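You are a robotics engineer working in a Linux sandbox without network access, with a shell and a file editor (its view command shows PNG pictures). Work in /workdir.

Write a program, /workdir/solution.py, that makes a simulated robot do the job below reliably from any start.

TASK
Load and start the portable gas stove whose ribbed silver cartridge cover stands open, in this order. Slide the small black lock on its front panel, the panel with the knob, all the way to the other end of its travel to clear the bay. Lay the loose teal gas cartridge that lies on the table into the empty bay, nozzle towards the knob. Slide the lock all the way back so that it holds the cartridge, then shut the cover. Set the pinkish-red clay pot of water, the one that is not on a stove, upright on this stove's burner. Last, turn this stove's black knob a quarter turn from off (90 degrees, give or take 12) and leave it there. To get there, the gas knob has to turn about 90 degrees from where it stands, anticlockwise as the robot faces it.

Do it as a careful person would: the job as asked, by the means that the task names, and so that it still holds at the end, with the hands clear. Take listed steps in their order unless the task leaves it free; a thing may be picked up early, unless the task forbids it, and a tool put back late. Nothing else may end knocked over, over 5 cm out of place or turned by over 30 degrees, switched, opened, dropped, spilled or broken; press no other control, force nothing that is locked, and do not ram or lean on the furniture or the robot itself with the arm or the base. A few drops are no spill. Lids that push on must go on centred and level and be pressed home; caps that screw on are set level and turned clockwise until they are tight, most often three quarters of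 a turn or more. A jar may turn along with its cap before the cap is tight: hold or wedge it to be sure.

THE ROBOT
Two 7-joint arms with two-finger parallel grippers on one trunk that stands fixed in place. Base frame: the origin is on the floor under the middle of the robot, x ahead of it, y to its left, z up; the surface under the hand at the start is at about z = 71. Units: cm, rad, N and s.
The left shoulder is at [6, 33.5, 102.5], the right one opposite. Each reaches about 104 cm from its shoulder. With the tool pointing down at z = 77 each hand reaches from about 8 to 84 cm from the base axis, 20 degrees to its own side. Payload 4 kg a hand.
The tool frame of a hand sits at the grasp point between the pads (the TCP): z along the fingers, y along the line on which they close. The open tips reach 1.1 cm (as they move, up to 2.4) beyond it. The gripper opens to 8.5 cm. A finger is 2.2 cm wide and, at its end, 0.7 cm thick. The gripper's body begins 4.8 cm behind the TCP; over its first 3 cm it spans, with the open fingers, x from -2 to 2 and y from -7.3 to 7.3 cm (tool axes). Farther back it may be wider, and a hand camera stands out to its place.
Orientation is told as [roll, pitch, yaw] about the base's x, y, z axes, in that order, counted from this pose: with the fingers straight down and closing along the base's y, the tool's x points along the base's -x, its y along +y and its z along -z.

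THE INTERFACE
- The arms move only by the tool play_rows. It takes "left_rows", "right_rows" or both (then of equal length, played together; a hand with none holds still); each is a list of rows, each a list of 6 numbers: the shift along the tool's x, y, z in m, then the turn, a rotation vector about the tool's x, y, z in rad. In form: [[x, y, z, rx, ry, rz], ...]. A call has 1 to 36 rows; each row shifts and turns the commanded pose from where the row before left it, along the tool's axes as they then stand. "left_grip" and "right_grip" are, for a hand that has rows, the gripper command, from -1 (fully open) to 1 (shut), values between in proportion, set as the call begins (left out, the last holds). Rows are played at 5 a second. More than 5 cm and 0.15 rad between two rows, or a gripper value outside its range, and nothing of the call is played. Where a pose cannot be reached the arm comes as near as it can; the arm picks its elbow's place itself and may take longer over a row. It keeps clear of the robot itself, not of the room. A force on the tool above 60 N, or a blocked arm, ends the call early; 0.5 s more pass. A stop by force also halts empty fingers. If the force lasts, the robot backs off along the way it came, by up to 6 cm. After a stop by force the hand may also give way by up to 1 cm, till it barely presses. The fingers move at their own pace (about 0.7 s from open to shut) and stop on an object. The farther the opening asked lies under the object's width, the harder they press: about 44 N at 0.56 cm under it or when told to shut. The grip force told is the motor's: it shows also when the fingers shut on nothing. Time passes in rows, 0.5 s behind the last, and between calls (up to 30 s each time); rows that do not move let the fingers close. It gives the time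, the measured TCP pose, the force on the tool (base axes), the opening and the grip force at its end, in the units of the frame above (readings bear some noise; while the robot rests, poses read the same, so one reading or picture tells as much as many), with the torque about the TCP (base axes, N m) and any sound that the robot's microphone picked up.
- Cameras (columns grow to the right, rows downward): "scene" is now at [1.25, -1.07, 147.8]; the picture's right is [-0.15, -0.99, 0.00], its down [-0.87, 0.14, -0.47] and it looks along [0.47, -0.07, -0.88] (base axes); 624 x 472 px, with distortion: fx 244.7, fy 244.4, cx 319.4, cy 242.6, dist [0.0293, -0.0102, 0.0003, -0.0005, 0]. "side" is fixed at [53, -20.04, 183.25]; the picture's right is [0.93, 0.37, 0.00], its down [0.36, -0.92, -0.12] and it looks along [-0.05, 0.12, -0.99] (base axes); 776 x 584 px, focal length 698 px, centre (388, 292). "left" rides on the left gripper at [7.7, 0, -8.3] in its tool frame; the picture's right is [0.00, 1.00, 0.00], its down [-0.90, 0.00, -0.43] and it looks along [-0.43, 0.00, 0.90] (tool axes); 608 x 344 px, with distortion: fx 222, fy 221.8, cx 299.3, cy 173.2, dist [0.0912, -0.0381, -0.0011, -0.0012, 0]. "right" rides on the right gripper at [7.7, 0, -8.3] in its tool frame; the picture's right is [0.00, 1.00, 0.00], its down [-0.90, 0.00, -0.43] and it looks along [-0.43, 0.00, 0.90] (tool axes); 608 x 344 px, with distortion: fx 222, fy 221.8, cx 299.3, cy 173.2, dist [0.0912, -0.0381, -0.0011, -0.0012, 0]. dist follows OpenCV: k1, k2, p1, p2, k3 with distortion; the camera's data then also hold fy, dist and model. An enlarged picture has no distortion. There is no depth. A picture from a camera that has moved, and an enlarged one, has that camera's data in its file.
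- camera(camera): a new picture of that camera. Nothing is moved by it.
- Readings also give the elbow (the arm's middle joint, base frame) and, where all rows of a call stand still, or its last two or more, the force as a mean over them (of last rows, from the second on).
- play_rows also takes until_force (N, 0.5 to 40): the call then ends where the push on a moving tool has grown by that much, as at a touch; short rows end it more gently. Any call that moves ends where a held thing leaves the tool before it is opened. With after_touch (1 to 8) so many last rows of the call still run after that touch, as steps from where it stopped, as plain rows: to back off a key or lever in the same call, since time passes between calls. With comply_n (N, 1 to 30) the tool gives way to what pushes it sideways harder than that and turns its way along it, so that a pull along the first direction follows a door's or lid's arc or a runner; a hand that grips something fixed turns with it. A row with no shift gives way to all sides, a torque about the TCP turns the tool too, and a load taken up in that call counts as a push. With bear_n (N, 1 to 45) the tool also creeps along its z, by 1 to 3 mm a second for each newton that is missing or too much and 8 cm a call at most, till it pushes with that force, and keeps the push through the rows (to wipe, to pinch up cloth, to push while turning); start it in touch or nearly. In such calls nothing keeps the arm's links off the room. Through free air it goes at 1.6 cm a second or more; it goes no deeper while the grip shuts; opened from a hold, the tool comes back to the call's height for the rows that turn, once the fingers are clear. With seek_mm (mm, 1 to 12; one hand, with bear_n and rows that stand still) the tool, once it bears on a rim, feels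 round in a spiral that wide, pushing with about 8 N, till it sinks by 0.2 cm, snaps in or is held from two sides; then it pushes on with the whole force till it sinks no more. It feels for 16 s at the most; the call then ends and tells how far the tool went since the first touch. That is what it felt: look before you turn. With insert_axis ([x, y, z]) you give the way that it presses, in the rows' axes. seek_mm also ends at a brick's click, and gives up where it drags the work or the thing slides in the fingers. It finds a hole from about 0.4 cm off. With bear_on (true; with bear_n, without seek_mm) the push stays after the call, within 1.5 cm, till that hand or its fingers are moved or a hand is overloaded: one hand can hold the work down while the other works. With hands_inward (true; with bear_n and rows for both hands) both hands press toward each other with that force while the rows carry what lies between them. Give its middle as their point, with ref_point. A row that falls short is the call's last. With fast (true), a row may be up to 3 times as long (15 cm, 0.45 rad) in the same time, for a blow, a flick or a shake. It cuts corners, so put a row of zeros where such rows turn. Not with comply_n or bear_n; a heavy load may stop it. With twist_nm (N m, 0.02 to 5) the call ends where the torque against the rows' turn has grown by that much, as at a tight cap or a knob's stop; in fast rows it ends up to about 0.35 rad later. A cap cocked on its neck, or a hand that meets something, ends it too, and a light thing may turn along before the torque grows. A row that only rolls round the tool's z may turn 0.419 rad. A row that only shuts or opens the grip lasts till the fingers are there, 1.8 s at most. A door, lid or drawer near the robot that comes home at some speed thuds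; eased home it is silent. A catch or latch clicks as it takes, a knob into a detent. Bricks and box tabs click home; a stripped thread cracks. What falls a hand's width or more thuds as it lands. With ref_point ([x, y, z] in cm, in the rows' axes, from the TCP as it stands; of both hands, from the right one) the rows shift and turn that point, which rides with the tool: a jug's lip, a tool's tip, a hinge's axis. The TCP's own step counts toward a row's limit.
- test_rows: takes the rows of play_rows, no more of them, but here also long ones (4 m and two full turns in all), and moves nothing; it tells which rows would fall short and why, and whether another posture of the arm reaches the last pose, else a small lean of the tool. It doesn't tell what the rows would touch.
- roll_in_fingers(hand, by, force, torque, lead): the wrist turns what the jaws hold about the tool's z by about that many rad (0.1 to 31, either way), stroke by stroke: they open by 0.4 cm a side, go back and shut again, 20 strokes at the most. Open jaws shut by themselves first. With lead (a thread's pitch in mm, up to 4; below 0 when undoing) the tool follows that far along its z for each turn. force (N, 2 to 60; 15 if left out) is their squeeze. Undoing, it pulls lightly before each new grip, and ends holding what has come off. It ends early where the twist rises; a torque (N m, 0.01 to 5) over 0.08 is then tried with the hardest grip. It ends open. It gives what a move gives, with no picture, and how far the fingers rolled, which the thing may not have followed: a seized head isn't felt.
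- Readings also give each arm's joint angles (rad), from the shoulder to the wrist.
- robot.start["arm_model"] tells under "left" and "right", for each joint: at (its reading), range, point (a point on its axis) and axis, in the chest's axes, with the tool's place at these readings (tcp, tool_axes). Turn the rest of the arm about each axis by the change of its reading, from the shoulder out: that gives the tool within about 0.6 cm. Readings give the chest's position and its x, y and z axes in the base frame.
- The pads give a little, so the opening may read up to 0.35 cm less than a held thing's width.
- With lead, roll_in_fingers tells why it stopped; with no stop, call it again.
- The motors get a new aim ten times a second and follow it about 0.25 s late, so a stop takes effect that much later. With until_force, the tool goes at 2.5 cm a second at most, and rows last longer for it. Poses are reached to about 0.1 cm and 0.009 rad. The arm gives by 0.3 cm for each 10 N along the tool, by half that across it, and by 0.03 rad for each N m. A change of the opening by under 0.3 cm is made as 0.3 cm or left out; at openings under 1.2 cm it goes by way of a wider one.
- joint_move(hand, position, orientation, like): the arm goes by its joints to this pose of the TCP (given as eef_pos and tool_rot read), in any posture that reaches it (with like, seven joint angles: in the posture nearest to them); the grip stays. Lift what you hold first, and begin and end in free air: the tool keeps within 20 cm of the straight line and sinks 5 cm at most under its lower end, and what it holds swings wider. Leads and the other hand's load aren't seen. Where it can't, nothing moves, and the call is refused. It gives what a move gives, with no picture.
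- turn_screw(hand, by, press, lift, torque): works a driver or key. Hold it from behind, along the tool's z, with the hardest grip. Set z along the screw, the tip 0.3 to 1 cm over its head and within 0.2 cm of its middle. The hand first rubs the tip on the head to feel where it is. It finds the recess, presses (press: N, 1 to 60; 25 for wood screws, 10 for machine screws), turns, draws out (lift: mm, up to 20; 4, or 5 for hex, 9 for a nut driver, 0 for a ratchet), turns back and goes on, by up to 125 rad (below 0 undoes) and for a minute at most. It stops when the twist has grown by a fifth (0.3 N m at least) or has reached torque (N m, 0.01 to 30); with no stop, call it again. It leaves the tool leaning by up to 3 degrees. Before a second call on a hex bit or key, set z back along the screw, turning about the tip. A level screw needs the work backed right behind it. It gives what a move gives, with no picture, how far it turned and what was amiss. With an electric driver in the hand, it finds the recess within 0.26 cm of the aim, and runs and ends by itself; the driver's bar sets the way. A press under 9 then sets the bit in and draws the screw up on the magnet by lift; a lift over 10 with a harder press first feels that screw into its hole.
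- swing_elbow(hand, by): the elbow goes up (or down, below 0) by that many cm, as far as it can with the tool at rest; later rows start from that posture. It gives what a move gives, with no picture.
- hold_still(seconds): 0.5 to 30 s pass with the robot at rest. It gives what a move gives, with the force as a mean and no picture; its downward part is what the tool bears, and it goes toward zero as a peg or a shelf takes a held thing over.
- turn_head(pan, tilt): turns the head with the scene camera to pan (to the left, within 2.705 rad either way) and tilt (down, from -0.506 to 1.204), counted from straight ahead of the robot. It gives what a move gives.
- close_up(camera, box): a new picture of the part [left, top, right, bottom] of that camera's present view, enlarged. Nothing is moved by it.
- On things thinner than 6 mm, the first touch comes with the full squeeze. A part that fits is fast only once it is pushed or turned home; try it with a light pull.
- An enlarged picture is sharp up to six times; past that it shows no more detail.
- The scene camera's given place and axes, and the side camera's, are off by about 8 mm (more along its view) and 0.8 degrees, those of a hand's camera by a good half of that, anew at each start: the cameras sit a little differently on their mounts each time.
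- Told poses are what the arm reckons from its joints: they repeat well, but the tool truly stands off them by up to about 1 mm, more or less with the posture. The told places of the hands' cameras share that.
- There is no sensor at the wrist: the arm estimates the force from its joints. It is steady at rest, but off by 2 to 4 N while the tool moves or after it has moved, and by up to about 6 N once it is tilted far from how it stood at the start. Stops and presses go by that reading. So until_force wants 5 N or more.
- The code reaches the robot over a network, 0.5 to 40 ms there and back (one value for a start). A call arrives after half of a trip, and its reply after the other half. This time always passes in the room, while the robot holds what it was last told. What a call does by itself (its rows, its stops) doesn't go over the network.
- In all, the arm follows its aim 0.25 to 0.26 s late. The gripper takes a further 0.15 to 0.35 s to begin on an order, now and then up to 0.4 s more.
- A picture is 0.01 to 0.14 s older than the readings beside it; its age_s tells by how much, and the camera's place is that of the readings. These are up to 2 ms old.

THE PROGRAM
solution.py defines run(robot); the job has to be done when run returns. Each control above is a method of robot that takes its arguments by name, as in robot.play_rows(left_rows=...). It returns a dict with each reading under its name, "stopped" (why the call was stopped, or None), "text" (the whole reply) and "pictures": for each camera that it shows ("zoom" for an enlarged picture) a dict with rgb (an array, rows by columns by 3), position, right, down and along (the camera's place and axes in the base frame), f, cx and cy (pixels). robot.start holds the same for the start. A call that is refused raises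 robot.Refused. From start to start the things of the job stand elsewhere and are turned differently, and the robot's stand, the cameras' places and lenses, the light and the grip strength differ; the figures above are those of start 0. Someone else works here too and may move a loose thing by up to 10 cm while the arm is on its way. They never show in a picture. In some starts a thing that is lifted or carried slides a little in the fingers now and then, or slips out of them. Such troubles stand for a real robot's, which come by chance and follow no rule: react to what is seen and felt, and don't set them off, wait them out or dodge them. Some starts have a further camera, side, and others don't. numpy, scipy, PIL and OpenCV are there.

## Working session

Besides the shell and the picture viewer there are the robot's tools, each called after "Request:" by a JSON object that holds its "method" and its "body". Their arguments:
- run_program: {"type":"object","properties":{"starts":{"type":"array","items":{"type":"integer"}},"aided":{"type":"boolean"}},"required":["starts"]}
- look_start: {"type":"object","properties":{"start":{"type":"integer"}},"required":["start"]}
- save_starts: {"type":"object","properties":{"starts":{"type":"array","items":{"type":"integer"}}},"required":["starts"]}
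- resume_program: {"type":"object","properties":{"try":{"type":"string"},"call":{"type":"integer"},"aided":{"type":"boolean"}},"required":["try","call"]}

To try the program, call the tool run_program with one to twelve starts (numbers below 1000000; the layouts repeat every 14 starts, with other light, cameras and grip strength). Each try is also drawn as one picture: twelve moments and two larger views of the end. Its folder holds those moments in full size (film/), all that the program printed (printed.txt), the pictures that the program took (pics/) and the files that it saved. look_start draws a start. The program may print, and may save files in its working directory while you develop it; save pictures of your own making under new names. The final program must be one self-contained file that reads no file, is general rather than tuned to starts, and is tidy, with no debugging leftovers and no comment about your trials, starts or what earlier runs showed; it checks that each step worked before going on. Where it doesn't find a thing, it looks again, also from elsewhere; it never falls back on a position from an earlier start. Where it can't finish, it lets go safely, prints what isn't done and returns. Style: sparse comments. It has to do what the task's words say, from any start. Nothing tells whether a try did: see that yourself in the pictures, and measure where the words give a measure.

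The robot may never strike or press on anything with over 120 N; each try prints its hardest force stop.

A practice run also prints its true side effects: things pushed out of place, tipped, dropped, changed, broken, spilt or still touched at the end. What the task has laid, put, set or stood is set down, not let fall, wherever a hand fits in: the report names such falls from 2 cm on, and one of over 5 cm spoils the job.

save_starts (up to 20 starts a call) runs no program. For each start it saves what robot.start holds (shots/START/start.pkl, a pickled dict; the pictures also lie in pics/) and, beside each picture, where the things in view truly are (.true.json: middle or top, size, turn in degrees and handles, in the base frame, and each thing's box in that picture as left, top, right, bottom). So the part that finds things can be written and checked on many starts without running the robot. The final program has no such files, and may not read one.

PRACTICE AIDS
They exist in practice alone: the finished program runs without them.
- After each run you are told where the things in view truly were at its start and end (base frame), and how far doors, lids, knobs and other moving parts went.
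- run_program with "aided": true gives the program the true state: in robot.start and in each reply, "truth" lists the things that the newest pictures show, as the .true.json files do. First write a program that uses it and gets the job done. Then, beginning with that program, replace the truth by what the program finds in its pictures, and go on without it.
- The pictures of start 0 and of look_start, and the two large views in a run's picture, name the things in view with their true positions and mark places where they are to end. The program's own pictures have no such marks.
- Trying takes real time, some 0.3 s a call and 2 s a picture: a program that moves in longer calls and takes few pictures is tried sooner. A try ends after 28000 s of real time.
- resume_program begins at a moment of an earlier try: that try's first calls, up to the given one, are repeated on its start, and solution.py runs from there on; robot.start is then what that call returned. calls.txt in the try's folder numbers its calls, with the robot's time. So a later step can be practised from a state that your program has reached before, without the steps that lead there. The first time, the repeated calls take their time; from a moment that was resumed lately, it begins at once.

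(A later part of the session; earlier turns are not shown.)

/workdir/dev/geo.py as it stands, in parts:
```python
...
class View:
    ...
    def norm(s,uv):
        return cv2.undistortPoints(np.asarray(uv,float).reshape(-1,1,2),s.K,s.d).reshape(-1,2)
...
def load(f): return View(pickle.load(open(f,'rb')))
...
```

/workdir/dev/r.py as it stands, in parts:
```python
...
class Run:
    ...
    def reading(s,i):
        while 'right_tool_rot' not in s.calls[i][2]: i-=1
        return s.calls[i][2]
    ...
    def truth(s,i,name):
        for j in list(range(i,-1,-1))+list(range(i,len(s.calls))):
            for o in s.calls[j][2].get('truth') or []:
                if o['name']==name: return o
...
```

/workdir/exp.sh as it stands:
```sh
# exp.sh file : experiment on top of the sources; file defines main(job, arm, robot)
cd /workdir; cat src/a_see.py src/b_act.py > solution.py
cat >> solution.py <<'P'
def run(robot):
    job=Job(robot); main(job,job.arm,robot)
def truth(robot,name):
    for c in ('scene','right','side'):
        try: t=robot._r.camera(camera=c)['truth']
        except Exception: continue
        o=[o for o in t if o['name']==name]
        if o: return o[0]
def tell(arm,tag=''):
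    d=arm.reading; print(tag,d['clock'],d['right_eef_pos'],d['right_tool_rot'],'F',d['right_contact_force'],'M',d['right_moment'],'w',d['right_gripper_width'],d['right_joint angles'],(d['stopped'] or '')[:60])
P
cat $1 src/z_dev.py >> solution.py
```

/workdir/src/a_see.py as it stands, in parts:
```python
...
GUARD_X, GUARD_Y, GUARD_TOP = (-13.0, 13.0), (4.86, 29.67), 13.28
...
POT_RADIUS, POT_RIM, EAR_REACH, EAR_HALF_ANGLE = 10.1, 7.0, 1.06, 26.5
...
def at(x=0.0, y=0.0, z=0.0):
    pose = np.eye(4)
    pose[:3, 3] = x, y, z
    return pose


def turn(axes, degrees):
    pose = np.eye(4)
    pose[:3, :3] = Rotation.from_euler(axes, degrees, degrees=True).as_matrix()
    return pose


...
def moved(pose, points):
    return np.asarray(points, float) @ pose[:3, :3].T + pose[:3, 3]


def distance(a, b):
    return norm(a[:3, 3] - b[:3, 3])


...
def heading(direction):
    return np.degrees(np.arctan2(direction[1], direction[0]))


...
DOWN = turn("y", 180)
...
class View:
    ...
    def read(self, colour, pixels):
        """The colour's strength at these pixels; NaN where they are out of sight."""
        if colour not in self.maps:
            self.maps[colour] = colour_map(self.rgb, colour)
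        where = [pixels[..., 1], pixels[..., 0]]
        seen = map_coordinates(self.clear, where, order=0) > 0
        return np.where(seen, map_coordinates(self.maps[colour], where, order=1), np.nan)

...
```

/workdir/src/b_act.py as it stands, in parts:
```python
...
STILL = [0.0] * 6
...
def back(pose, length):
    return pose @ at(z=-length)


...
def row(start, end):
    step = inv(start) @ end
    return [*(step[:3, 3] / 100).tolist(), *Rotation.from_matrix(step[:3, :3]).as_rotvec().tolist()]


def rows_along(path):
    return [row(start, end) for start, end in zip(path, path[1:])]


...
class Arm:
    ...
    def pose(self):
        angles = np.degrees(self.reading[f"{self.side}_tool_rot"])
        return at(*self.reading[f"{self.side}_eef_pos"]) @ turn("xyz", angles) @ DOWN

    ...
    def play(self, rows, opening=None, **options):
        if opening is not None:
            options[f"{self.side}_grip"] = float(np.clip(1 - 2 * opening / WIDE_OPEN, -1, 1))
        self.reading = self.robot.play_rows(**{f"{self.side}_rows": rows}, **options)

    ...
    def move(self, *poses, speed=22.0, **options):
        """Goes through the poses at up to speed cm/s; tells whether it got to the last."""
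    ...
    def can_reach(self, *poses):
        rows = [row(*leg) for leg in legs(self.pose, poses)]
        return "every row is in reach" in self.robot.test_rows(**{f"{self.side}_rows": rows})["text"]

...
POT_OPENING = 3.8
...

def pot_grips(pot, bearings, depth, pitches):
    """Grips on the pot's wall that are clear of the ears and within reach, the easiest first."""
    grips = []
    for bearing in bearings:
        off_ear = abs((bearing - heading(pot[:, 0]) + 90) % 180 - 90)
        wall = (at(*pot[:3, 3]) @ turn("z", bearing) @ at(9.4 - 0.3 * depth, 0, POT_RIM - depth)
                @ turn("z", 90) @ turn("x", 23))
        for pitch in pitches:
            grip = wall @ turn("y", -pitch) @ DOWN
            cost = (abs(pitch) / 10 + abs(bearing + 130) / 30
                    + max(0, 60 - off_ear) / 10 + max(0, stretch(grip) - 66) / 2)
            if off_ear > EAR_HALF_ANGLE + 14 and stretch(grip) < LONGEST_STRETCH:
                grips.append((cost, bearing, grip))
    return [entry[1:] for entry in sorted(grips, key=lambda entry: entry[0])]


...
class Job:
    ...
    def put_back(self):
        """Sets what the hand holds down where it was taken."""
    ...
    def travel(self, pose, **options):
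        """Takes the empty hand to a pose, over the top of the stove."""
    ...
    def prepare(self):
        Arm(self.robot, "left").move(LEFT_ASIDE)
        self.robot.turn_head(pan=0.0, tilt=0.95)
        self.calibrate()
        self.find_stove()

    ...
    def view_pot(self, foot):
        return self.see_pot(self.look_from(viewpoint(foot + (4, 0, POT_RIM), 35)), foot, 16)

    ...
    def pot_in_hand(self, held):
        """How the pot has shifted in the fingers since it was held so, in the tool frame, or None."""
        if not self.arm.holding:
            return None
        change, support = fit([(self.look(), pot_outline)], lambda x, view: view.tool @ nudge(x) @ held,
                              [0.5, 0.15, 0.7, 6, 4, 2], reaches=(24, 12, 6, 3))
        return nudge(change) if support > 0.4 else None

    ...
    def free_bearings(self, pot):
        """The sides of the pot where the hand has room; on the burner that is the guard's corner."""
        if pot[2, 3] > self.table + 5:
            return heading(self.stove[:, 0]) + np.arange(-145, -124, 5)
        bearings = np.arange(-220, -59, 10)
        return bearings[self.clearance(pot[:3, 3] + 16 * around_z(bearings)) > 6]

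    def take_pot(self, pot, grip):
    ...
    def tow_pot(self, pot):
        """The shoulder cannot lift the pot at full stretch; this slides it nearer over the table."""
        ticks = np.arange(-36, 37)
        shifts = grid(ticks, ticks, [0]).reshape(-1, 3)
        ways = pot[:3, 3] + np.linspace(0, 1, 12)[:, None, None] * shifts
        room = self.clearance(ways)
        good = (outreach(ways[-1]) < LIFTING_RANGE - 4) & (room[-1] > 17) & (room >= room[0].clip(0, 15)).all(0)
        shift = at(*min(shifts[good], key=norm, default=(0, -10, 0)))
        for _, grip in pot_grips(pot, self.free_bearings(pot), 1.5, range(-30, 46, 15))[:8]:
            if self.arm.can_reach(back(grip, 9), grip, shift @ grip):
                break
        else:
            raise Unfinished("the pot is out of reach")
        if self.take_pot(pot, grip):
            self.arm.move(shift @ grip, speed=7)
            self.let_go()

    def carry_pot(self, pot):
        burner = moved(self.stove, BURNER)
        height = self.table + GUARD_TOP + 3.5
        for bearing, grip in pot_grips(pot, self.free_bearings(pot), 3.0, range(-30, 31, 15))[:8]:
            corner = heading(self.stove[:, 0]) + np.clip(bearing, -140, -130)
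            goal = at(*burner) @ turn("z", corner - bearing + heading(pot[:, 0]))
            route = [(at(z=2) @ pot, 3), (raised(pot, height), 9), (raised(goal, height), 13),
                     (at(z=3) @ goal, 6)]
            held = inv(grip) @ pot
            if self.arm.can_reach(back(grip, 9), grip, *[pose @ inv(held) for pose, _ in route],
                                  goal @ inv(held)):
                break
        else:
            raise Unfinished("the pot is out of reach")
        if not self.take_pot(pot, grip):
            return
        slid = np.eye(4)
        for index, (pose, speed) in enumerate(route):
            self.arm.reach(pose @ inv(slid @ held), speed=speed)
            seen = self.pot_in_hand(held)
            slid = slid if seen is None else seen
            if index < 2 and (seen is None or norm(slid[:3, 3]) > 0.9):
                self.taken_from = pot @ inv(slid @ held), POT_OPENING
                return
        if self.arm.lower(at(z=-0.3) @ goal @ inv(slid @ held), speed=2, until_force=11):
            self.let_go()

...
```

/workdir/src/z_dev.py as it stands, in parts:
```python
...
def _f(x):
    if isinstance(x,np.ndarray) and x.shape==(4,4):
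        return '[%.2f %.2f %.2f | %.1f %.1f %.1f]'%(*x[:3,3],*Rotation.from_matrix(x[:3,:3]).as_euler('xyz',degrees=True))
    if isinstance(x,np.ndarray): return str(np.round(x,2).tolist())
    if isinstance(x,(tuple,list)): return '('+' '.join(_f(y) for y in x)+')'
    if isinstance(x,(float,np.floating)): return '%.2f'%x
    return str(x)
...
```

View /tmp/a.png

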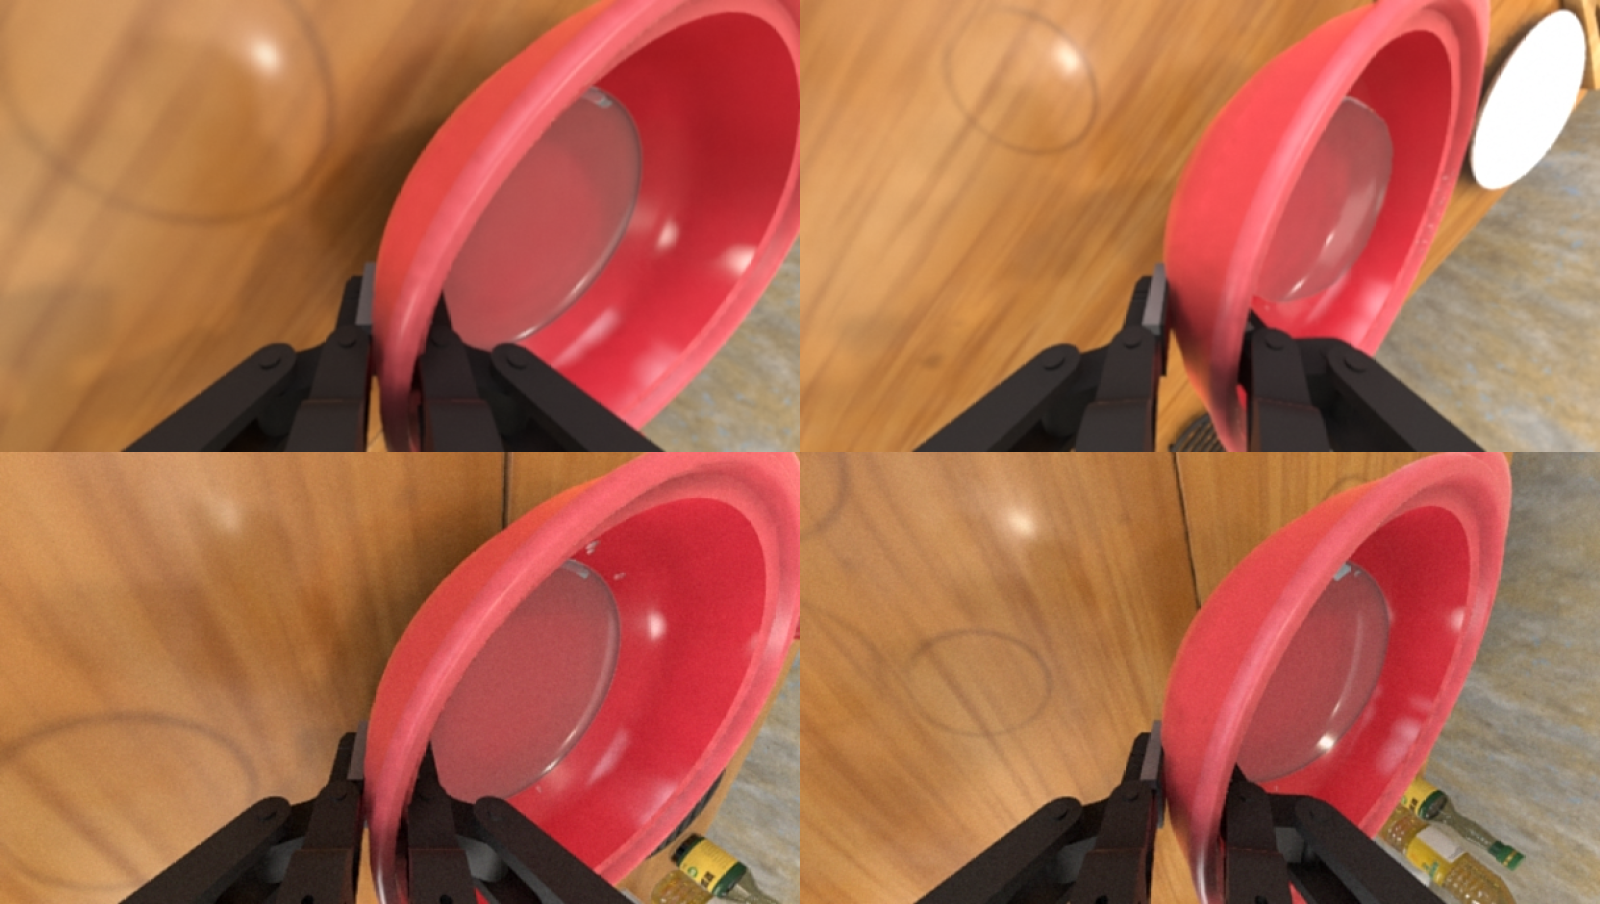

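```bash
cd /workdir && cat > /tmp/t2.py <<'E'
import pickle,glob,numpy as np
for d in sorted(glob.glob('runs/043*')+glob.glob('runs/028*')):
    c=pickle.load(open(d+'/calls.pkl','rb')); out=[]; on=False
    for i,(n,k,r) in enumerate(c):
        if n!='play_rows' or 'right_rows' not in k: continue
        if k.get('right_grip')==1 and len(k['right_rows'])==1: on=True; out.append('\n     #%d'%i)
        elif 'right_grip' in k: on=False
        if on: out.append('%.2f/%.0f'%(r['right_gripper_width'],r['right_grip_force']))
    print(d[5:],*out)
E
python /tmp/t2.py
```

```text
028_start101 
     #44 6.44/27 6.44/27 6.44/26 6.44/27 6.44/27 6.44/27 6.44/27 
     #91 0.95/27 0.95/27 0.95/27 0.95/27 0.95/27 0.95/27 
     #120 4.61/27 4.61/27
028_start102 
     #44 6.44/21 6.44/22 6.44/22 6.44/22 6.44/22 6.44/22 6.44/22 
     #95 0.76/22 0.76/22 
     #111 0.96/22 0.99/22 1.06/21 1.82/17 1.82/17 0.99/22 
     #140 4.65/22 4.65/22
028_start103 
     #44 6.43/38 6.43/38 6.43/37 6.43/37 6.43/38 6.43/38 6.43/37 
     #95 0.89/38 0.89/38 
     #111 0.96/38 0.96/38 0.96/38 0.96/38 0.96/38 0.96/38 
     #140 4.60/38 4.60/38
028_start104 
     #44 6.43/35 6.43/35 1.40/1 
     #62 6.52/35 6.52/35 6.52/35 6.52/35 6.52/35 6.52/35 6.52/35 
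     #110 0.84/36 0.84/35 
     #126 0.96/36 0.96/36 0.96/36 0.96/35 0.96/36 0.96/36 
     #155 4.60/36 4.60/36
028_start105 
     #44 6.44/36 5.40/0 
     #61 6.48/37 6.48/37 6.48/36 6.48/36 6.48/37 6.48/36 6.48/36 
     #108 0.65/37 0.65/37 
     #128 0.97/36 0.97/37 0.97/37 0.97/37 0.97/37 0.97/37 
     #157 4.60/36 4.60/37
028_start106 
     #44 6.44/30 6.44/30 6.44/30 6.44/30 6.44/30 6.44/30 6.44/29 
     #99 0.95/30 0.95/30 0.95/30 0.95/30 0.95/30 0.95/30 
     #128 4.59/30 4.59/29
028_start107 
     #44 6.43/31 6.43/30 6.43/31 6.43/30 6.43/31 6.43/30 6.43/31 
     #91 0.72/31 0.72/31 
     #107 0.96/30 0.96/31 0.96/30 0.96/31 0.96/31 0.96/31 
     #136 4.68/31 4.68/31
028_start108 
     #45 6.44/29 6.44/30 6.44/30 2.71/2 
     #67 6.21/29 0.00/24 
     #86 6.39/30 6.39/30 6.39/30 6.39/30 6.39/30 6.39/30 
     #109 6.44/30 6.44/30 6.44/30 6.44/30 6.44/30 6.44/30 6.44/30 6.44/29 6.44/30 6.44/30 6.44/29 6.44/30 6.44/30 
     #141 6.44/30 6.44/29 6.44/30 6.44/30 6.44/30 6.44/30 6.44/29 6.44/30 6.44/30 6.44/30 6.44/30 6.44/30 6.44/30 
     #173 6.39/30 6.39/30 6.39/30 
     #192 6.51/29 6.51/29 6.51/30 
     #211 6.44/30 6.44/30 6.44/30 4.76/1 
     #232 6.51/29 6.51/30 6.51/29 6.51/30 6.51/29 6.51/29 
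     #255 6.49/29 6.49/30 6.49/30 
     #274 6.49/30 6.49/30 6.49/29 
     #293 6.44/29 6.44/29 6.44/30
043_start201 
     #44 6.44/36 6.44/36 6.44/35 6.44/36 6.44/35 6.44/36 6.44/36 
     #95 0.90/36 0.90/36 
     #111 0.97/36 0.97/36 0.97/36 0.97/36 0.97/36 0.97/36 
     #140 4.64/36 4.60/36
043_start202 
     #44 6.43/36 6.43/36 6.43/36 6.43/36 6.43/35 6.43/36 6.43/36 
     #91 0.84/36 0.84/36 
     #107 0.96/36 0.96/36 0.96/36 0.96/36 0.96/36 0.96/36 
     #136 4.60/36 4.60/35
043_start203 
     #44 6.44/26 6.44/26 6.44/26 6.44/26 6.44/26 6.44/26 6.44/26 
     #91 0.60/25 0.60/26 
     #111 0.96/26 0.96/26 0.96/26 0.96/26 0.96/26 0.96/26 
     #140 4.60/25 4.60/26
043_start204 
     #44 6.44/33 6.44/34 6.44/34 6.44/34 6.44/33 6.44/34 6.44/34 
     #91 0.92/34 0.92/34 0.92/34 0.92/34 0.92/33 0.92/34 
     #120 4.64/34 4.64/33
043_start205 
     #44 6.44/33 6.44/32 6.44/32 6.44/33 6.44/33 6.44/33 6.44/32 
     #91 0.68/33 0.68/32 
     #107 0.92/33 0.92/32 0.92/33 0.92/33 0.92/33 0.92/33 
     #136 4.60/32 4.60/32
043_start206 
     #45 6.43/33 6.43/33 6.43/33 6.43/33 6.43/32 6.43/33 6.43/32 
     #92 0.60/32 0.60/33 
     #108 0.96/33 0.96/33 0.96/33 0.96/33 0.96/33 0.96/33 
     #137 4.63/33 4.63/32
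043_start207 
     #44 6.44/23 6.44/24 6.44/24 6.44/24 6.44/24 6.44/23 6.44/24 
     #91 1.09/23 1.09/23 
     #107 0.95/24 0.95/24 2.27/17 1.68/20 0.95/23 
     #131 0.95/24 0.92/24 0.92/24 0.92/24 0.92/24 0.95/24 
     #160 4.65/24 4.65/24
043_start208 
     #44 0.00/25 
     #60 6.44/33 6.44/34 6.44/34 6.44/34 6.44/33 6.44/33 
     #82 6.44/34 6.44/34 6.44/34 6.44/33 6.44/34 6.44/34 6.44/34 
     #130 0.59/33 0.59/33 
     #150 0.94/34 0.94/34 0.94/34 0.94/34 0.94/34 0.94/33 
     #179 4.58/34 4.58/34
043_start209 
     #45 6.44/45 6.44/44 6.44/44 6.44/45 6.44/45 6.44/45 6.44/44 
     #92 0.59/44 0.59/44 
     #108 1.01/44 1.01/45 1.01/45 1.01/44 1.01/46 1.01/45 
     #137 4.64/45 4.61/45
043_start210 
     #44 0.00/24 
     #60 6.44/33 6.44/33 6.44/33 6.44/33 6.44/32 6.44/32 6.44/32 
     #107 1.19/33 1.19/33 1.19/33 1.19/33 1.19/32 1.19/33 
     #136 4.64/33 4.61/32
043_start211 
     #44 6.44/21 6.44/21 6.44/21 6.44/20 6.44/20 6.44/20 6.44/20 
     #91 0.97/20 0.97/20 
     #111 0.97/21 1.01/21 1.83/16 1.83/16 0.94/21 
     #139 0.97/20 1.01/20 1.25/19 1.83/16 1.83/16 1.13/20 
     #168 4.64/20 4.64/21
043_start212 
     #44 6.44/36 6.44/37 6.44/37 6.44/36 6.44/36 6.44/37 6.44/36 
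     #92 1.13/37 1.13/37 1.13/37 1.13/37 1.13/37 1.13/37 
     #121 4.60/37 4.60/36
```

```bash
cd /workdir && cat > dev/sag.py <<'E'
def main(job,arm,robot):
    job.prepare()
    foot=np.array([77.7,-16.3,job.table])
    for depth,lean,pitch in CASES:
        pot=job.view_pot(foot); foot=pot[:3,3]
        bearing=heading(pot[:,0])+90
        bearing=(bearing+220)%180-220
        wall=at(*foot)@turn('z',bearing)@at(9.4-0.3*depth,0,POT_RIM-depth)@turn('z',90)@turn('x',lean)
        grip=wall@turn('y',-pitch)@DOWN
        job.travel(back(grip,9),opening=POT_OPENING)
        if not arm.move(grip,speed=6,until_force=9): print(depth,lean,pitch,'blocked',distance(arm.pose,grip)); arm.move(back(grip,9)); continue
        arm.grip(0); out=[]
        def note():
            o=truth(robot,'clay pot'); out.append('w %.2f F %.0f tilt %d z %.1f |'%(arm.opening,arm.reading['right_grip_force'],o['tilt'],o['centre'][2]-(arm.pose[2,3]-grip[2,3])))
        note(); arm.move(at(z=2)@grip,speed=3); note()
        arm.move(at(z=6)@grip,speed=9); note()
        arm.move(at(z=4)@grip,at(z=7)@grip,at(-2,2,4)@grip,at(z=6)@grip,speed=22); note()
        print(depth,lean,pitch,'b',round(bearing),*out)
        arm.move(at(z=0.1)@grip,speed=4); arm.grip(POT_OPENING); arm.move(back(grip,9))
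E
(echo "CASES=[(3,23,0),(2.4,20,0),(1.8,17,0),(1.2,15,0),(3.6,26,0),(3,23,30),(2.4,20,30),(1.8,17,30),(3.6,26,30)]"; cat dev/sag.py) > /tmp/e.py; sh exp.sh /tmp/e.py
```

```text
(no output)
```

Request:
{"method": "resume_program", "body": {"try": "043_start211", "call": 103, "aided": true}}

```text
start 211: the program crashed; ended at 348 s after 123 calls; force stops 0; side effects: none; picture: runs/044_start211/film.png
truly, at the start (base frame, cm): cartridge lock middle [38.9, 11.1, 78.2], slid to 4.2 (shut 0.0, open 4.2); gas cartridge middle [47.8, -12.0, 74.2], turned -90.0 degrees; first stove cartridge bay top [46.1, 9.2, 72.9], turned -86.0 degrees; cartridge cover middle [46.8, 0.8, 77.3], turned to 100.0 degrees (shut 0.0, open 100.0); clay pot middle [84.1, -15.3, 74.5], turned 48.0 degrees; first stove burner top [43.7, 26.2, 80.9], turned -86.0 degrees; gas knob middle [31.0, 7.9, 76.1], turned to 0.0 degrees (shut 0.0, open 100.0); wind guard middle [43.7, 26.2, 80.9], turned -86.0 degrees; gas stove middle [44.0, 21.4, 76.0], turned -86.0 degrees; folded hand towel middle [41.1, 48.1, 72.2], its own corners [[31.7, 53.3, 71.3], [31.6, 52.5, 71.9], [30.7, 51.6, 72.4], [32.3, 53.3, 73.0]], 27% lying open
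truly, at the end (base frame, cm): cartridge lock middle [38.9, 11.1, 78.2], slid to 4.2 (shut 0.0, open 4.2); gas cartridge middle [46.4, 9.0, 76.1], turned -84.0 degrees; first stove cartridge bay top [46.1, 9.2, 72.9], turned -86.0 degrees; cartridge cover middle [46.2, 7.7, 78.9], turned to -0.0 degrees (shut 0.0, open 100.0); clay pot middle [78.7, -17.5, 74.5], turned 51.0 degrees; first stove burner top [43.7, 26.2, 80.9], turned -86.0 degrees; gas knob middle [31.0, 7.9, 76.1], turned to 0.0 degrees (shut 0.0, open 100.0); wind guard middle [43.7, 26.2, 80.9], turned -86.0 degrees; wooden pestle middle [43.1, 72.2, 85.1], turned -100.0 degrees; folded hand towel middle [41.1, 48.1, 72.2], its own corners [[31.7, 53.3, 71.3], [31.6, 52.5, 71.9], [30.7, 51.6, 72.4], [32.3, 53.3, 73.0]], 27% lying open; gas stove middle [44.0, 21.4, 76.0], turned -86.0 degrees
truly, parts that move: cartridge lock slides from 0 (shut) to 42 (open) mm: 42 at the start, -0 to 42 on the way, 42 at the end; cartridge cover turns from 0 (shut) to 100 (open) degrees: 100 at the start, -0 to 100 on the way, -0 at the end; gas knob turns from 0 (shut) to 100 (open) degrees: 0 at the start, 0 to 0 on the way, 0 at the end
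3 23 0 b -217 w 0.97 F 21 tilt 0 z 74.6 | w 1.01 F 21 tilt 0 z 74.5 | w 1.05 F 21 tilt 0 z 74.5 | w 1.83 F 16 tilt 12 z 72.6 |
2.4 20 0 b -218 w 0.90 F 21 tilt 0 z 74.6 | w 0.90 F 20 tilt 2 z 74.3 | w 0.90 F 21 tilt 1 z 74.5 | w 1.36 F 18 tilt 8 z 73.3 |
1.8 17 0 b -218 w 0.70 F 21 tilt 0 z 74.5 | w 0.70 F 20 tilt 1 z 74.6 | w 0.70 F 21 tilt 1 z 74.6 | w 0.70 F 21 tilt 0 z 74.5 |
1.2 15 0 b -219 w 0.59 F 21 tilt 0 z 74.5 | w 0.59 F 20 tilt 1 z 74.6 | w 0.59 F 20 tilt 1 z 74.7 | w 0.59 F 20 tilt 1 z 74.6 |
3.6 26 0 b -220 w 1.13 F 20 tilt 0 z 74.6 | w 1.09 F 20 tilt 2 z 74.8 | w 1.13 F 20 tilt 2 z 74.7 | w 1.17 F 19 tilt 0 z 74.5 |
Traceback (most recent call last):
  File "solution.py", line 1304, in run
    try: _run(rec)
         ~~~~^^^^^
  File "solution.py", line 1223, in run
    job=Job(robot); main(job,job.arm,robot)
                    ~~~~^^^^^^^^^^^^^^^^^^^
  File "solution.py", line 1242, in main
    job.travel(back(grip,9),opening=POT_OPENING)
    ~~~~~~~~~~^^^^^^^^^^^^^^^^^^^^^^^^^^^^^^^^^^
  File "solution.py", line 710, in travel
    self.arm.swing(raised(pose, height), **options)
    ~~~~~~~~~~~~~~^^^^^^^^^^^^^^^^^^^^^^^^^^^^^^^^^
  File "solution.py", line 571, in swing
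    self.reading = self.robot.joint_move(hand=self.side, position=pose[:3, 3].tolist(),
                   ~~~~~~~~~~~~~~~~~~~~~^^^^^^^^^^^^^^^^^^^^^^^^^^^^^^^^^^^^^^^^^^^^^^^
  File "solution.py", line 1286, in g
    try: d=getattr(s._r,n)(**k)
           ~~~~~~~~~~~~~~~^^^^^
Refused: it found no way there; nothing moved
```

```bash
cd /workdir && cat > dev/sag.py <<'E'
def main(job,arm,robot):
    job.prepare()
    foot=np.array([77.7,-16.3,job.table])
    for depth,lean,pitch in CASES:
        pot=job.view_pot(foot); foot=pot[:3,3]
        bearing=(heading(pot[:,0])-48+220)%180-220
        wall=at(*foot)@turn('z',bearing)@at(9.4-0.3*depth,0,POT_RIM-depth)@turn('z',90)@turn('x',lean)
        grip=wall@turn('y',-pitch)@DOWN
        if not arm.can_reach(back(grip,9),grip): print(depth,lean,pitch,'unreachable'); continue
        job.travel(back(grip,9),opening=POT_OPENING)
        if not arm.move(grip,speed=6,until_force=9): print(depth,lean,pitch,'blocked',distance(arm.pose,grip)); arm.move(back(grip,9)); continue
        arm.grip(0); out=[]
        def note():
            o=truth(robot,'clay pot'); out.append('%.2f F%.0f t%d z%.1f |'%(arm.opening,arm.reading['right_grip_force'],o['tilt'],o['centre'][2]-(arm.pose[2,3]-grip[2,3])))
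            return o['tilt']
        note(); arm.move(at(z=2)@grip,speed=3)
        arm.move(at(-3,-1,6)@grip,speed=9); note()
        for A in (2,4,6,9):
            arm.play(rows_along([at(-3,-1,6+A*k)@grip for k in (0,.5,1,.5,0,.5,1,.5,0,0)]),fast=True)
            if note()>7 or arm.reading['stopped']: break
        print(depth,lean,pitch,'b',round(bearing),*out)
        arm.move(at(z=3)@grip,speed=4); arm.move(at(z=-0.2)@grip,speed=4); arm.grip(POT_OPENING); arm.move(back(grip,9))
E
(echo "CASES=[(3,23,0),(1.8,17,0),(1.5,16,0),(1.2,15,0),(0.8,13,0),(3.6,26,0),(3.9,27,0),(1.8,17,15),(1.2,15,15),(3.6,26,15),(1.8,17,-15),(1.2,15,-15),(3.6,26,-15),(1.8,17,-30),(1.2,15,-30),(3.6,26,-30)]"; cat dev/sag.py) > /tmp/e.py; sh exp.sh /tmp/e.py
```

```text
(no output)
```

Request:
{"method": "resume_program", "body": {"try": "043_start211", "call": 103, "aided": true}}

```text
start 211: the program ran to its end; ended at 833 s after 408 calls; force stops 0; side effects: none; picture: runs/045_start211/film.png
truly, at the start (base frame, cm): cartridge lock middle [38.9, 11.1, 78.2], slid to 4.2 (shut 0.0, open 4.2); gas cartridge middle [47.8, -12.0, 74.2], turned -90.0 degrees; first stove cartridge bay top [46.1, 9.2, 72.9], turned -86.0 degrees; cartridge cover middle [46.8, 0.8, 77.3], turned to 100.0 degrees (shut 0.0, open 100.0); clay pot middle [84.1, -15.3, 74.5], turned 48.0 degrees; first stove burner top [43.7, 26.2, 80.9], turned -86.0 degrees; gas knob middle [31.0, 7.9, 76.1], turned to 0.0 degrees (shut 0.0, open 100.0); wind guard middle [43.7, 26.2, 80.9], turned -86.0 degrees; gas stove middle [44.0, 21.4, 76.0], turned -86.0 degrees; folded hand towel middle [41.1, 48.1, 72.2], its own corners [[31.7, 53.3, 71.3], [31.6, 52.5, 71.9], [30.7, 51.6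, 72.4], [32.3, 53.3, 73.0]], 27% lying open
truly, at the end (base frame, cm): cartridge lock middle [38.9, 11.1, 78.2], slid to 4.2 (shut 0.0, open 4.2); gas cartridge middle [46.4, 9.0, 76.1], turned -84.0 degrees; cartridge cover middle [46.2, 7.7, 78.9], turned to -0.0 degrees (shut 0.0, open 100.0); clay pot middle [80.4, -23.1, 74.5], turned 11.0 degrees; first stove burner top [43.7, 26.2, 80.9], turned -86.0 degrees; gas knob middle [31.0, 7.9, 76.1], turned to 0.0 degrees (shut 0.0, open 100.0); wind guard middle [43.7, 26.2, 80.9], turned -86.0 degrees; wooden pestle middle [43.1, 72.2, 85.1], turned -100.0 degrees; folded hand towel middle [41.1, 48.1, 72.2], its own corners [[31.7, 53.3, 71.3], [31.6, 52.5, 71.9], [30.7, 51.6, 72.4], [32.3, 53.3, 73.0]], 27% lying open; gas stove middle [44.0, 21.4, 76.0], turned -86.0 degrees; pot lid middle [113.0, -22.0, 73.5], turned -90.0 degrees
truly, parts that move: cartridge lock slides from 0 (shut) to 42 (open) mm: 42 at the start, 42 to 42 on the way, 42 at the end; cartridge cover turns from 0 (shut) to 100 (open) degrees: 100 at the start, -0 to 100 on the way, -0 at the end; gas knob turns from 0 (shut) to 100 (open) degrees: 0 at the start, 0 to 0 on the way, 0 at the end
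3 23 0 b -175 1.21 F21 t0 z74.6 | 2.07 F16 t13 z72.6 | 2.07 F15 t13 z72.5 |
1.8 17 0 b -177 0.97 F20 t0 z74.6 | 0.97 F21 t1 z74.5 | 0.97 F20 t1 z74.5 | 0.97 F21 t1 z74.5 | 1.05 F20 t2 z74.3 | 1.17 F19 t4 z74.0 |
1.5 16 0 b -180 0.86 F20 t0 z74.6 | 0.86 F20 t0 z74.7 | 0.86 F21 t0 z74.7 | 0.86 F21 t0 z74.6 | 0.86 F21 t0 z74.6 | 0.86 F21 t0 z74.6 |
1.2 15 0 b -184 0.82 F21 t0 z74.5 | 0.86 F21 t0 z74.5 | 0.86 F21 t0 z74.5 | 0.86 F21 t0 z74.5 | 0.94 F21 t1 z74.4 | 1.01 F21 t3 z74.0 |
0.8 13 0 b -186 0.86 F21 t0 z74.5 | 0.86 F21 t3 z74.1 | 0.90 F20 t3 z74.0 | 1.05 F21 t6 z73.5 | 1.36 F21 t12 z72.5 |
3.6 26 0 b -191 1.44 F20 t0 z74.7 | 1.44 F20 t1 z74.7 | 1.52 F20 t0 z74.5 | 2.18 F15 t10 z73.0 |
3.9 27 0 b -192 1.48 F20 t1 z74.6 | 1.52 F20 t1 z74.7 | 1.64 F19 t0 z74.4 | 2.22 F15 t9 z73.0 |
1.8 17 15 b -194 0.97 F20 t0 z74.5 | 1.01 F21 t0 z74.5 | 1.01 F21 t1 z74.5 | 1.01 F21 t1 z74.4 | 1.01 F21 t1 z74.4 | 1.13 F20 t2 z74.2 |
1.2 15 15 b -194 0.90 F21 t0 z74.5 | 1.05 F20 t2 z74.2 | 1.05 F20 t3 z74.1 | 1.05 F21 t3 z74.1 | 1.05 F21 t2 z74.2 | 1.21 F20 t5 z73.6 |
3.6 26 15 b -196 1.48 F21 t2 z74.7 | 1.52 F21 t2 z74.5 | 1.52 F20 t2 z74.4 | 1.76 F19 t4 z73.9 | 2.15 F16 t10 z72.9 |
1.8 17 -15 b -188 0.97 F21 t0 z74.5 | 1.09 F21 t4 z74.0 | 1.09 F21 t4 z73.9 | 1.09 F20 t4 z73.9 | 1.13 F21 t4 z73.9 | 1.13 F20 t5 z73.8 |
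1.2 15 -15 b -193 0.94 F20 t0 z74.5 | 1.13 F21 t5 z73.8 | 1.13 F21 t5 z73.8 | 1.13 F21 t5 z73.7 | 1.13 F22 t5 z73.7 | 1.13 F20 t5 z73.6 |
3.6 26 -15 b -196 1.40 F20 t0 z74.5 | 1.40 F21 t2 z74.1 | 1.40 F22 t2 z74.1 | 1.40 F20 t2 z74.1 | 1.40 F21 t2 z74.1 | 1.44 F21 t3 z74.1 |
1.8 17 -30 b -205 1.09 F21 t0 z74.6 | 1.40 F21 t10 z73.1 | 1.40 F20 t10 z73.1 |
1.2 15 -30 b -208 1.01 F20 t0 z74.6 | 1.33 F21 t9 z73.1 | 1.33 F21 t10 z73.0 |
3.6 26 -30 b -208 1.48 F21 t3 z74.7 | 1.48 F21 t5 z73.8 | 1.48 F21 t4 z73.9 | 1.48 F20 t5 z73.9 | 1.60 F20 t6 z73.6 | 1.99 F18 t11 z72.6 |
```

```bash
cd /workdir && python - <<'E'
p='src/b_act.py'; s=open(p).read()
s=s.replace('''def pot_grips(pot, bearings, depth, pitches):
    """Grips on the pot's wall that are clear of the ears and within reach, the easiest first."""''','''def pot_grips(pot, bearings, lean, pitches):
    """Grips on the pot's lip that are clear of the ears and within reach, the easiest first.

    The pot's weight would pry a deeper grip open.
    """''')
s=s.replace('''        wall = (at(*pot[:3, 3]) @ turn("z", bearing) @ at(9.4 - 0.3 * depth, 0, POT_RIM - depth)
                @ turn("z", 90) @ turn("x", 23))
''','''        wall = at(*pot[:3, 3]) @ turn("z", bearing) @ at(8.95, 0, POT_RIM - 1.55) @ turn("xz", [lean, 90])
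''')
s=s.replace("cost = (abs(pitch) / 10 + abs(bearing + 130) / 30","cost = (abs(pitch) / 5 + abs(bearing + 130) / 30")
s=s.replace("pot_grips(pot, self.free_bearings(pot), 1.5, range(-30, 46, 15))","pot_grips(pot, self.free_bearings(pot), 23, range(-30, 46, 15))")
s=s.replace("pot_grips(pot, self.free_bearings(pot), 3.0, range(-30, 31, 15))","pot_grips(pot, self.free_bearings(pot), 16, (-15, 0, 15))")
s=s.replace("height = self.table + GUARD_TOP + 3.5","height = self.table + GUARD_TOP + 4.5")
open(p,'w').write(s)
E
python - <<'E'
exec(open('/workdir/dev/r.py').read())
print(np.allclose(turn("xz",[16,90]),turn("z",90)@turn("x",16)))
E
cat > /tmp/e.py <<'E'
def main(job,arm,robot):
    job.prepare()
    foot=np.array([79,-18,job.table])
    for k in range(4):
        pot=job.view_pot(foot); foot=pot[:3,3]
        bearing,grip=pot_grips(pot,job.free_bearings(pot),16,(-15,0,15))[0]
        job.take_pot(pot,grip); held=inv(grip)@pot
        def note():
            o=truth(robot,'clay pot'); s=job.pot_in_hand(held)
            print(k,arm.reading['clock'],'%.2f F%.0f t%d'%(arm.opening,arm.reading['right_grip_force'],o['tilt']),(moved(inv(arm.pose),o['centre'])-moved(held,(0,0,3.5))).round(1),s if s is None else _f(s),s if s is None else (moved(s@held,(0,0,3.5))-moved(held,(0,0,3.5))).round(1))
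        note(); arm.move(at(z=2)@grip,speed=3); note()
        for p in ((0,0,17),(-10,0,17),(0,0,17),(-10,0,10),(0,0,3)):
            if not arm.move(at(*p)@grip,speed=9): print(arm.reading['stopped'])
            note()
        job.put_back()
E
sh exp.sh /tmp/e.py
```

```text
True
```

Request:
{"method": "resume_program", "body": {"try": "043_start207", "call": 99, "aided": true}}

```text
start 207: the program ran to its end; ended at 320 s after 159 calls; force stops 0; side effects: spilled 7 ml or g; something was spilt; picture: runs/046_start207/film.png
truly, at the start (base frame, cm): cartridge lock middle [43.9, 6.1, 78.2], slid to 4.2 (shut 0.0, open 4.2); gas cartridge middle [52.8, -17.0, 74.2], turned -90.0 degrees; first stove cartridge bay top [51.1, 4.2, 72.9], turned -86.0 degrees; cartridge cover middle [51.8, -4.2, 77.3], turned to 100.0 degrees (shut 0.0, open 100.0); clay pot middle [90.4, -13.7, 74.5], turned -80.0 degrees; first stove burner top [48.7, 21.2, 80.9], turned -86.0 degrees; gas knob middle [36.0, 2.9, 76.1], turned to 0.0 degrees (shut 0.0, open 100.0); wind guard middle [48.7, 21.2, 80.9], turned -86.0 degrees; gas stove middle [49.0, 16.4, 76.0], turned -86.0 degrees; folded hand towel middle [46.1, 43.1, 72.2], its own corners [[36.7, 48.3, 71.3], [36.6, 47.5, 71.9], [35.7, 46.6, 72.4], [37.3, 48.3, 73.0]], 27% lying open
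truly, at the end (base frame, cm): cartridge lock middle [43.9, 6.1, 78.2], slid to 4.2 (shut 0.0, open 4.2); gas cartridge middle [51.0, 3.9, 76.2], turned -85.0 degrees; first stove cartridge bay top [51.1, 4.2, 72.9], turned -86.0 degrees; cartridge cover middle [51.2, 2.7, 78.9], turned to -0.0 degrees (shut 0.0, open 100.0); clay pot middle [79.9, -17.3, 74.5], turned -76.0 degrees; first stove burner top [48.7, 21.2, 80.9], turned -86.0 degrees; gas knob middle [36.0, 2.9, 76.1], turned to -0.0 degrees (shut 0.0, open 100.0); wooden pestle middle [48.1, 67.2, 85.1], turned -100.0 degrees; folded hand towel middle [46.1, 43.1, 72.2], its own corners [[36.7, 48.3, 71.3], [36.6, 47.5, 71.9], [35.7, 46.6, 72.4], [37.3, 48.3, 73.0]], 27% lying open; wind guard middle [48.7, 21.2, 80.9], turned -86.0 degrees; wooden mortar middle [46.7, 70.4, 79.4], turned -50.0 degrees
truly, parts that move: cartridge lock slides from 0 (shut) to 42 (open) mm: 42 at the start, -0 to 42 on the way, 42 at the end; cartridge cover turns from 0 (shut) to 100 (open) degrees: 100 at the start, -0 to 100 on the way, -0 at the end; gas knob turns from 0 (shut) to 100 (open) degrees: 0 at the start, 0 to 0 on the way, -0 at the end
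0 172.2 0.59 F24 t1 [ 0.3  0.2 -0.2] [0.15 0.06 -0.34 | -1.0 -0.1 -0.1] [ 0.2  0.1 -0.5]
0 174.9 0.59 F23 t2 [ 0.2  0.2 -0.1] [0.09 0.09 -0.34 | -0.7 0.1 -0.4] [ 0.2  0.1 -0.4]
0 178.7 1.48 F24 t17 [ 0.2 -1.5  3.2] [0.39 -0.32 1.07 | 1.6 -3.4 -1.6] [ 0.3 -0.4  1.3]
0 181.3 1.48 F24 t17 [ 0.2 -1.5  3.1] None None
0 183.9 1.43 F24 t16 [ 0.2 -1.5  3.2] [0.59 -0.30 0.31 | -1.1 -0.9 -2.0] [ 0.8 -0.2  0.1]
0 187.0 1.43 F24 t16 [ 0.2 -1.4  3.1] [0.21 -0.31 2.09 | 3.0 -0.5 -0.9] [ 0.3 -0.5  2.5]
0 190.1 1.01 F24 t7 [ 0.1 -0.6  2.2] [-0.00 -0.06 1.52 | 3.7 -4.8 -1.1] [-0.3 -0.4  2. ]
1 213.4 0.59 F24 t0 [ 0.2  0.2 -0.2] [0.02 0.07 -0.35 | -0.7 0.5 -0.0] [ 0.1  0.1 -0.5]
1 216.1 0.59 F24 t2 [ 0.1  0.1 -0.2] [0.03 0.08 -0.40 | -0.6 0.2 0.3] [ 0.   0.1 -0.5]
1 219.7 0.59 F24 t1 [ 0.1  0.2 -0.1] [-0.00 0.12 -0.29 | -0.7 0.1 0.1] [-0.   0.2 -0.4]
1 222.3 0.59 F24 t1 [ 0.1  0.2 -0.1] [0.05 0.14 -0.29 | -0.7 0.2 -0.1] [ 0.1  0.2 -0.4]
1 224.9 0.59 F24 t1 [ 0.1  0.2 -0.1] [0.06 0.11 -0.31 | -0.7 0.1 0.1] [ 0.1  0.2 -0.4]
1 227.9 0.59 F24 t1 [ 0.1  0.2 -0.2] [0.04 0.11 -0.36 | -0.4 0.3 -0.1] [ 0.1  0.1 -0.4]
1 230.9 0.59 F23 t2 [0.1 0.2 0.6] [0.02 0.07 0.18 | -0.4 0.2 0.2] [0.  0.1 0.1]
2 254.5 0.64 F24 t0 [-0.   0.2 -0.1] [-0.13 0.07 -0.41 | -0.4 0.1 -0.2] [-0.1  0.1 -0.5]
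2 256.5 0.64 F24 t1 [-0.1  0.2 -0.1] [-0.12 0.08 -0.38 | -0.4 -0.2 0.2] [-0.2  0.1 -0.4]
2 260.1 0.64 F24 t1 [-0.1  0.2 -0.1] [-0.12 0.13 -0.44 | -0.2 -0.0 0.0] [-0.1  0.1 -0.5]
2 262.6 0.64 F24 t1 [-0.1  0.2 -0.1] [-0.15 0.11 -0.43 | -0.1 -0.0 -0.0] [-0.1  0.1 -0.5]
2 265.2 0.64 F24 t1 [-0.1  0.1 -0.2] [-0.15 0.12 -0.45 | -0.1 -0.1 -0.1] [-0.1  0.1 -0.5]
2 268.2 0.64 F24 t1 [-0.   0.2 -0.1] [-0.09 0.10 -0.43 | -0.2 -0.0 0.2] [-0.1  0.1 -0.4]
2 271.2 0.64 F24 t1 [-0.1  0.1 -0.1] [-0.12 0.10 -0.38 | -0.2 -0.2 0.1] [-0.1  0.1 -0.4]
3 295.7 0.59 F24 t0 [ 0.1  0.1 -0.1] [-0.03 0.05 -0.43 | -0.5 0.3 0.2] [-0.   0.1 -0.5]
3 297.7 0.64 F24 t2 [ 0.   0.2 -0.1] [-0.08 0.08 -0.35 | -0.5 0.3 0.2] [-0.1  0.1 -0.4]
3 301.3 0.64 F24 t1 [ 0.   0.2 -0.2] [-0.06 0.11 -0.39 | -0.3 0.2 -0.2] [-0.   0.1 -0.4]
3 303.8 0.64 F24 t1 [-0.   0.2 -0.2] [-0.07 0.11 -0.34 | -0.3 0.2 -0.1] [-0.   0.1 -0.4]
3 306.4 0.64 F24 t1 [ 0.   0.1 -0.2] [-0.06 0.14 -0.37 | -0.4 0.2 0.0] [-0.1  0.2 -0.4]
3 309.4 0.64 F24 t1 [ 0.   0.2 -0.2] [-0.03 0.13 -0.38 | -0.3 0.2 -0.1] [-0.   0.2 -0.4]
3 312.4 0.64 F24 t1 [ 0.1  0.2 -0.1] [-0.07 0.08 -0.30 | -0.6 0.4 0.1] [-0.1  0.1 -0.4]
```

```bash
cd /workdir && cat > dev/slide.py <<'E'
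import time
def main(job,arm,robot):
    job.prepare()
    foot=np.array([79,-18,job.table])
    for depth,lean,pitch in CASES:
        pot=job.view_pot(foot); foot=pot[:3,3]
        bearing=pot_grips(pot,job.free_bearings(pot),16,(0,))[0][0]
        wall=at(*foot)@turn('z',bearing)@at(9.4-0.3*depth,0,POT_RIM-depth)@turn('z',90)@turn('x',lean)
        grip=wall@turn('y',-pitch)@DOWN
        job.take_pot(pot,grip); held=inv(grip)@pot
        last=[None]
        def note(force=False):
            d=robot._r.camera(camera='right'); o=[o for o in d['truth'] if o['name']=='clay pot'][0]
            off=(moved(inv(arm.pose),o['centre'])-moved(held,(0,0,3.5))).round(1)
            if force or last[0] is None or norm(off-last[0])>0.15:
                print(d.get('clock'),'w',d.get('right_gripper_width',arm.opening),'F',d.get('right_grip_force'),'t%d'%o['tilt'],off); last[0]=off
        note(True); arm.move(at(z=2)@grip,speed=3); note(True)
        arm.move(at(z=HIGH)@grip,speed=12); note(True)
        for k in range(N):
            note(); time.sleep(0.06)
        arm.play([STILL]); note(True); print(arm.opening,arm.reading['right_grip_force'])
        job.put_back()
E
(echo "CASES=[(3,23,0)]; HIGH=6; N=70"; cat dev/slide.py) > /tmp/e.py; sh exp.sh /tmp/e.py
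```

```text
(no output)
```

Request:
{"method": "resume_program", "body": {"try": "043_start207", "call": 99, "aided": true}}

```text
start 207: the program ran to its end; ended at 191 s after 114 calls; force stops 0; side effects: none; picture: runs/047_start207/film.png
truly, at the start (base frame, cm): cartridge lock middle [43.9, 6.1, 78.2], slid to 4.2 (shut 0.0, open 4.2); gas cartridge middle [52.8, -17.0, 74.2], turned -90.0 degrees; first stove cartridge bay top [51.1, 4.2, 72.9], turned -86.0 degrees; cartridge cover middle [51.8, -4.2, 77.3], turned to 100.0 degrees (shut 0.0, open 100.0); clay pot middle [90.4, -13.7, 74.5], turned -80.0 degrees; first stove burner top [48.7, 21.2, 80.9], turned -86.0 degrees; gas knob middle [36.0, 2.9, 76.1], turned to 0.0 degrees (shut 0.0, open 100.0); wind guard middle [48.7, 21.2, 80.9], turned -86.0 degrees; gas stove middle [49.0, 16.4, 76.0], turned -86.0 degrees; folded hand towel middle [46.1, 43.1, 72.2], its own corners [[36.7, 48.3, 71.3], [36.6, 47.5, 71.9], [35.7, 46.6, 72.4], [37.3, 48.3, 73.0]], 27% lying open
truly, at the end (base frame, cm): cartridge lock middle [43.9, 6.1, 78.2], slid to 4.2 (shut 0.0, open 4.2); gas cartridge middle [51.0, 3.9, 76.2], turned -85.0 degrees; cartridge cover middle [51.2, 2.7, 78.9], turned to -0.0 degrees (shut 0.0, open 100.0); clay pot middle [79.0, -17.9, 74.5], turned -76.0 degrees; first stove burner top [48.7, 21.2, 80.9], turned -86.0 degrees; gas knob middle [36.0, 2.9, 76.1], turned to -0.0 degrees (shut 0.0, open 100.0); wooden pestle middle [48.1, 67.2, 85.1], turned -100.0 degrees; folded hand towel middle [46.1, 43.1, 72.2], its own corners [[36.7, 48.3, 71.3], [36.6, 47.5, 71.9], [35.7, 46.6, 72.4], [37.3, 48.3, 73.0]], 27% lying open; wind guard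 middle [48.7, 21.2, 80.9], turned -86.0 degrees; wooden mortar middle [46.7, 70.4, 79.4], turned -50.0 degrees
truly, parts that move: cartridge lock slides from 0 (shut) to 42 (open) mm: 42 at the start, 42 to 42 on the way, 42 at the end; cartridge cover turns from 0 (shut) to 100 (open) degrees: 100 at the start, -0 to 100 on the way, -0 at the end; gas knob turns from 0 (shut) to 100 (open) degrees: 0 at the start, 0 to 0 on the way, -0 at the end
None w 0.95 F None t0 [0.2 0.1 0. ]
None w 0.95 F None t1 [0.2 0.2 0.1]
None w 0.95 F None t1 [0.2 0.1 0. ]
None w 0.95 F None t1 [0.2 0.2 0. ]
0.95 23.7
```

```bash
cd /workdir && python - <<'E'
s=open('dev/slide.py').read()
s=s.replace('''        arm.move(at(z=HIGH)@grip,speed=12); note(True)
        for k in range(N):
            note(); time.sleep(0.06)
        arm.play([STILL]); note(True); print(arm.opening,arm.reading['right_grip_force'])
''','''        for p in PATH:
            arm.play([row(arm.pose,at(*p)@grip)]); print(p,arm.reading['clock'],arm.opening,arm.reading['right_grip_force'])
            for k in range(N): note(); time.sleep(0.04)
''')
s=s.replace("print(d.get('clock'),'w',d.get('right_gripper_width',arm.opening),'F',d.get('right_grip_force'),'t%d'%o['tilt'],off)","print('     t%d'%o['tilt'],off)")
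open('dev/slide.py','w').write(s)
E
(echo "CASES=[(3,23,0)]; PATH=[(0,0,z) for z in range(3,19)]+[(-x,0,18) for x in range(1,12)]; N=3"; cat dev/slide.py) > /tmp/e.py; sh exp.sh /tmp/e.py
```

```text
(no output)
```

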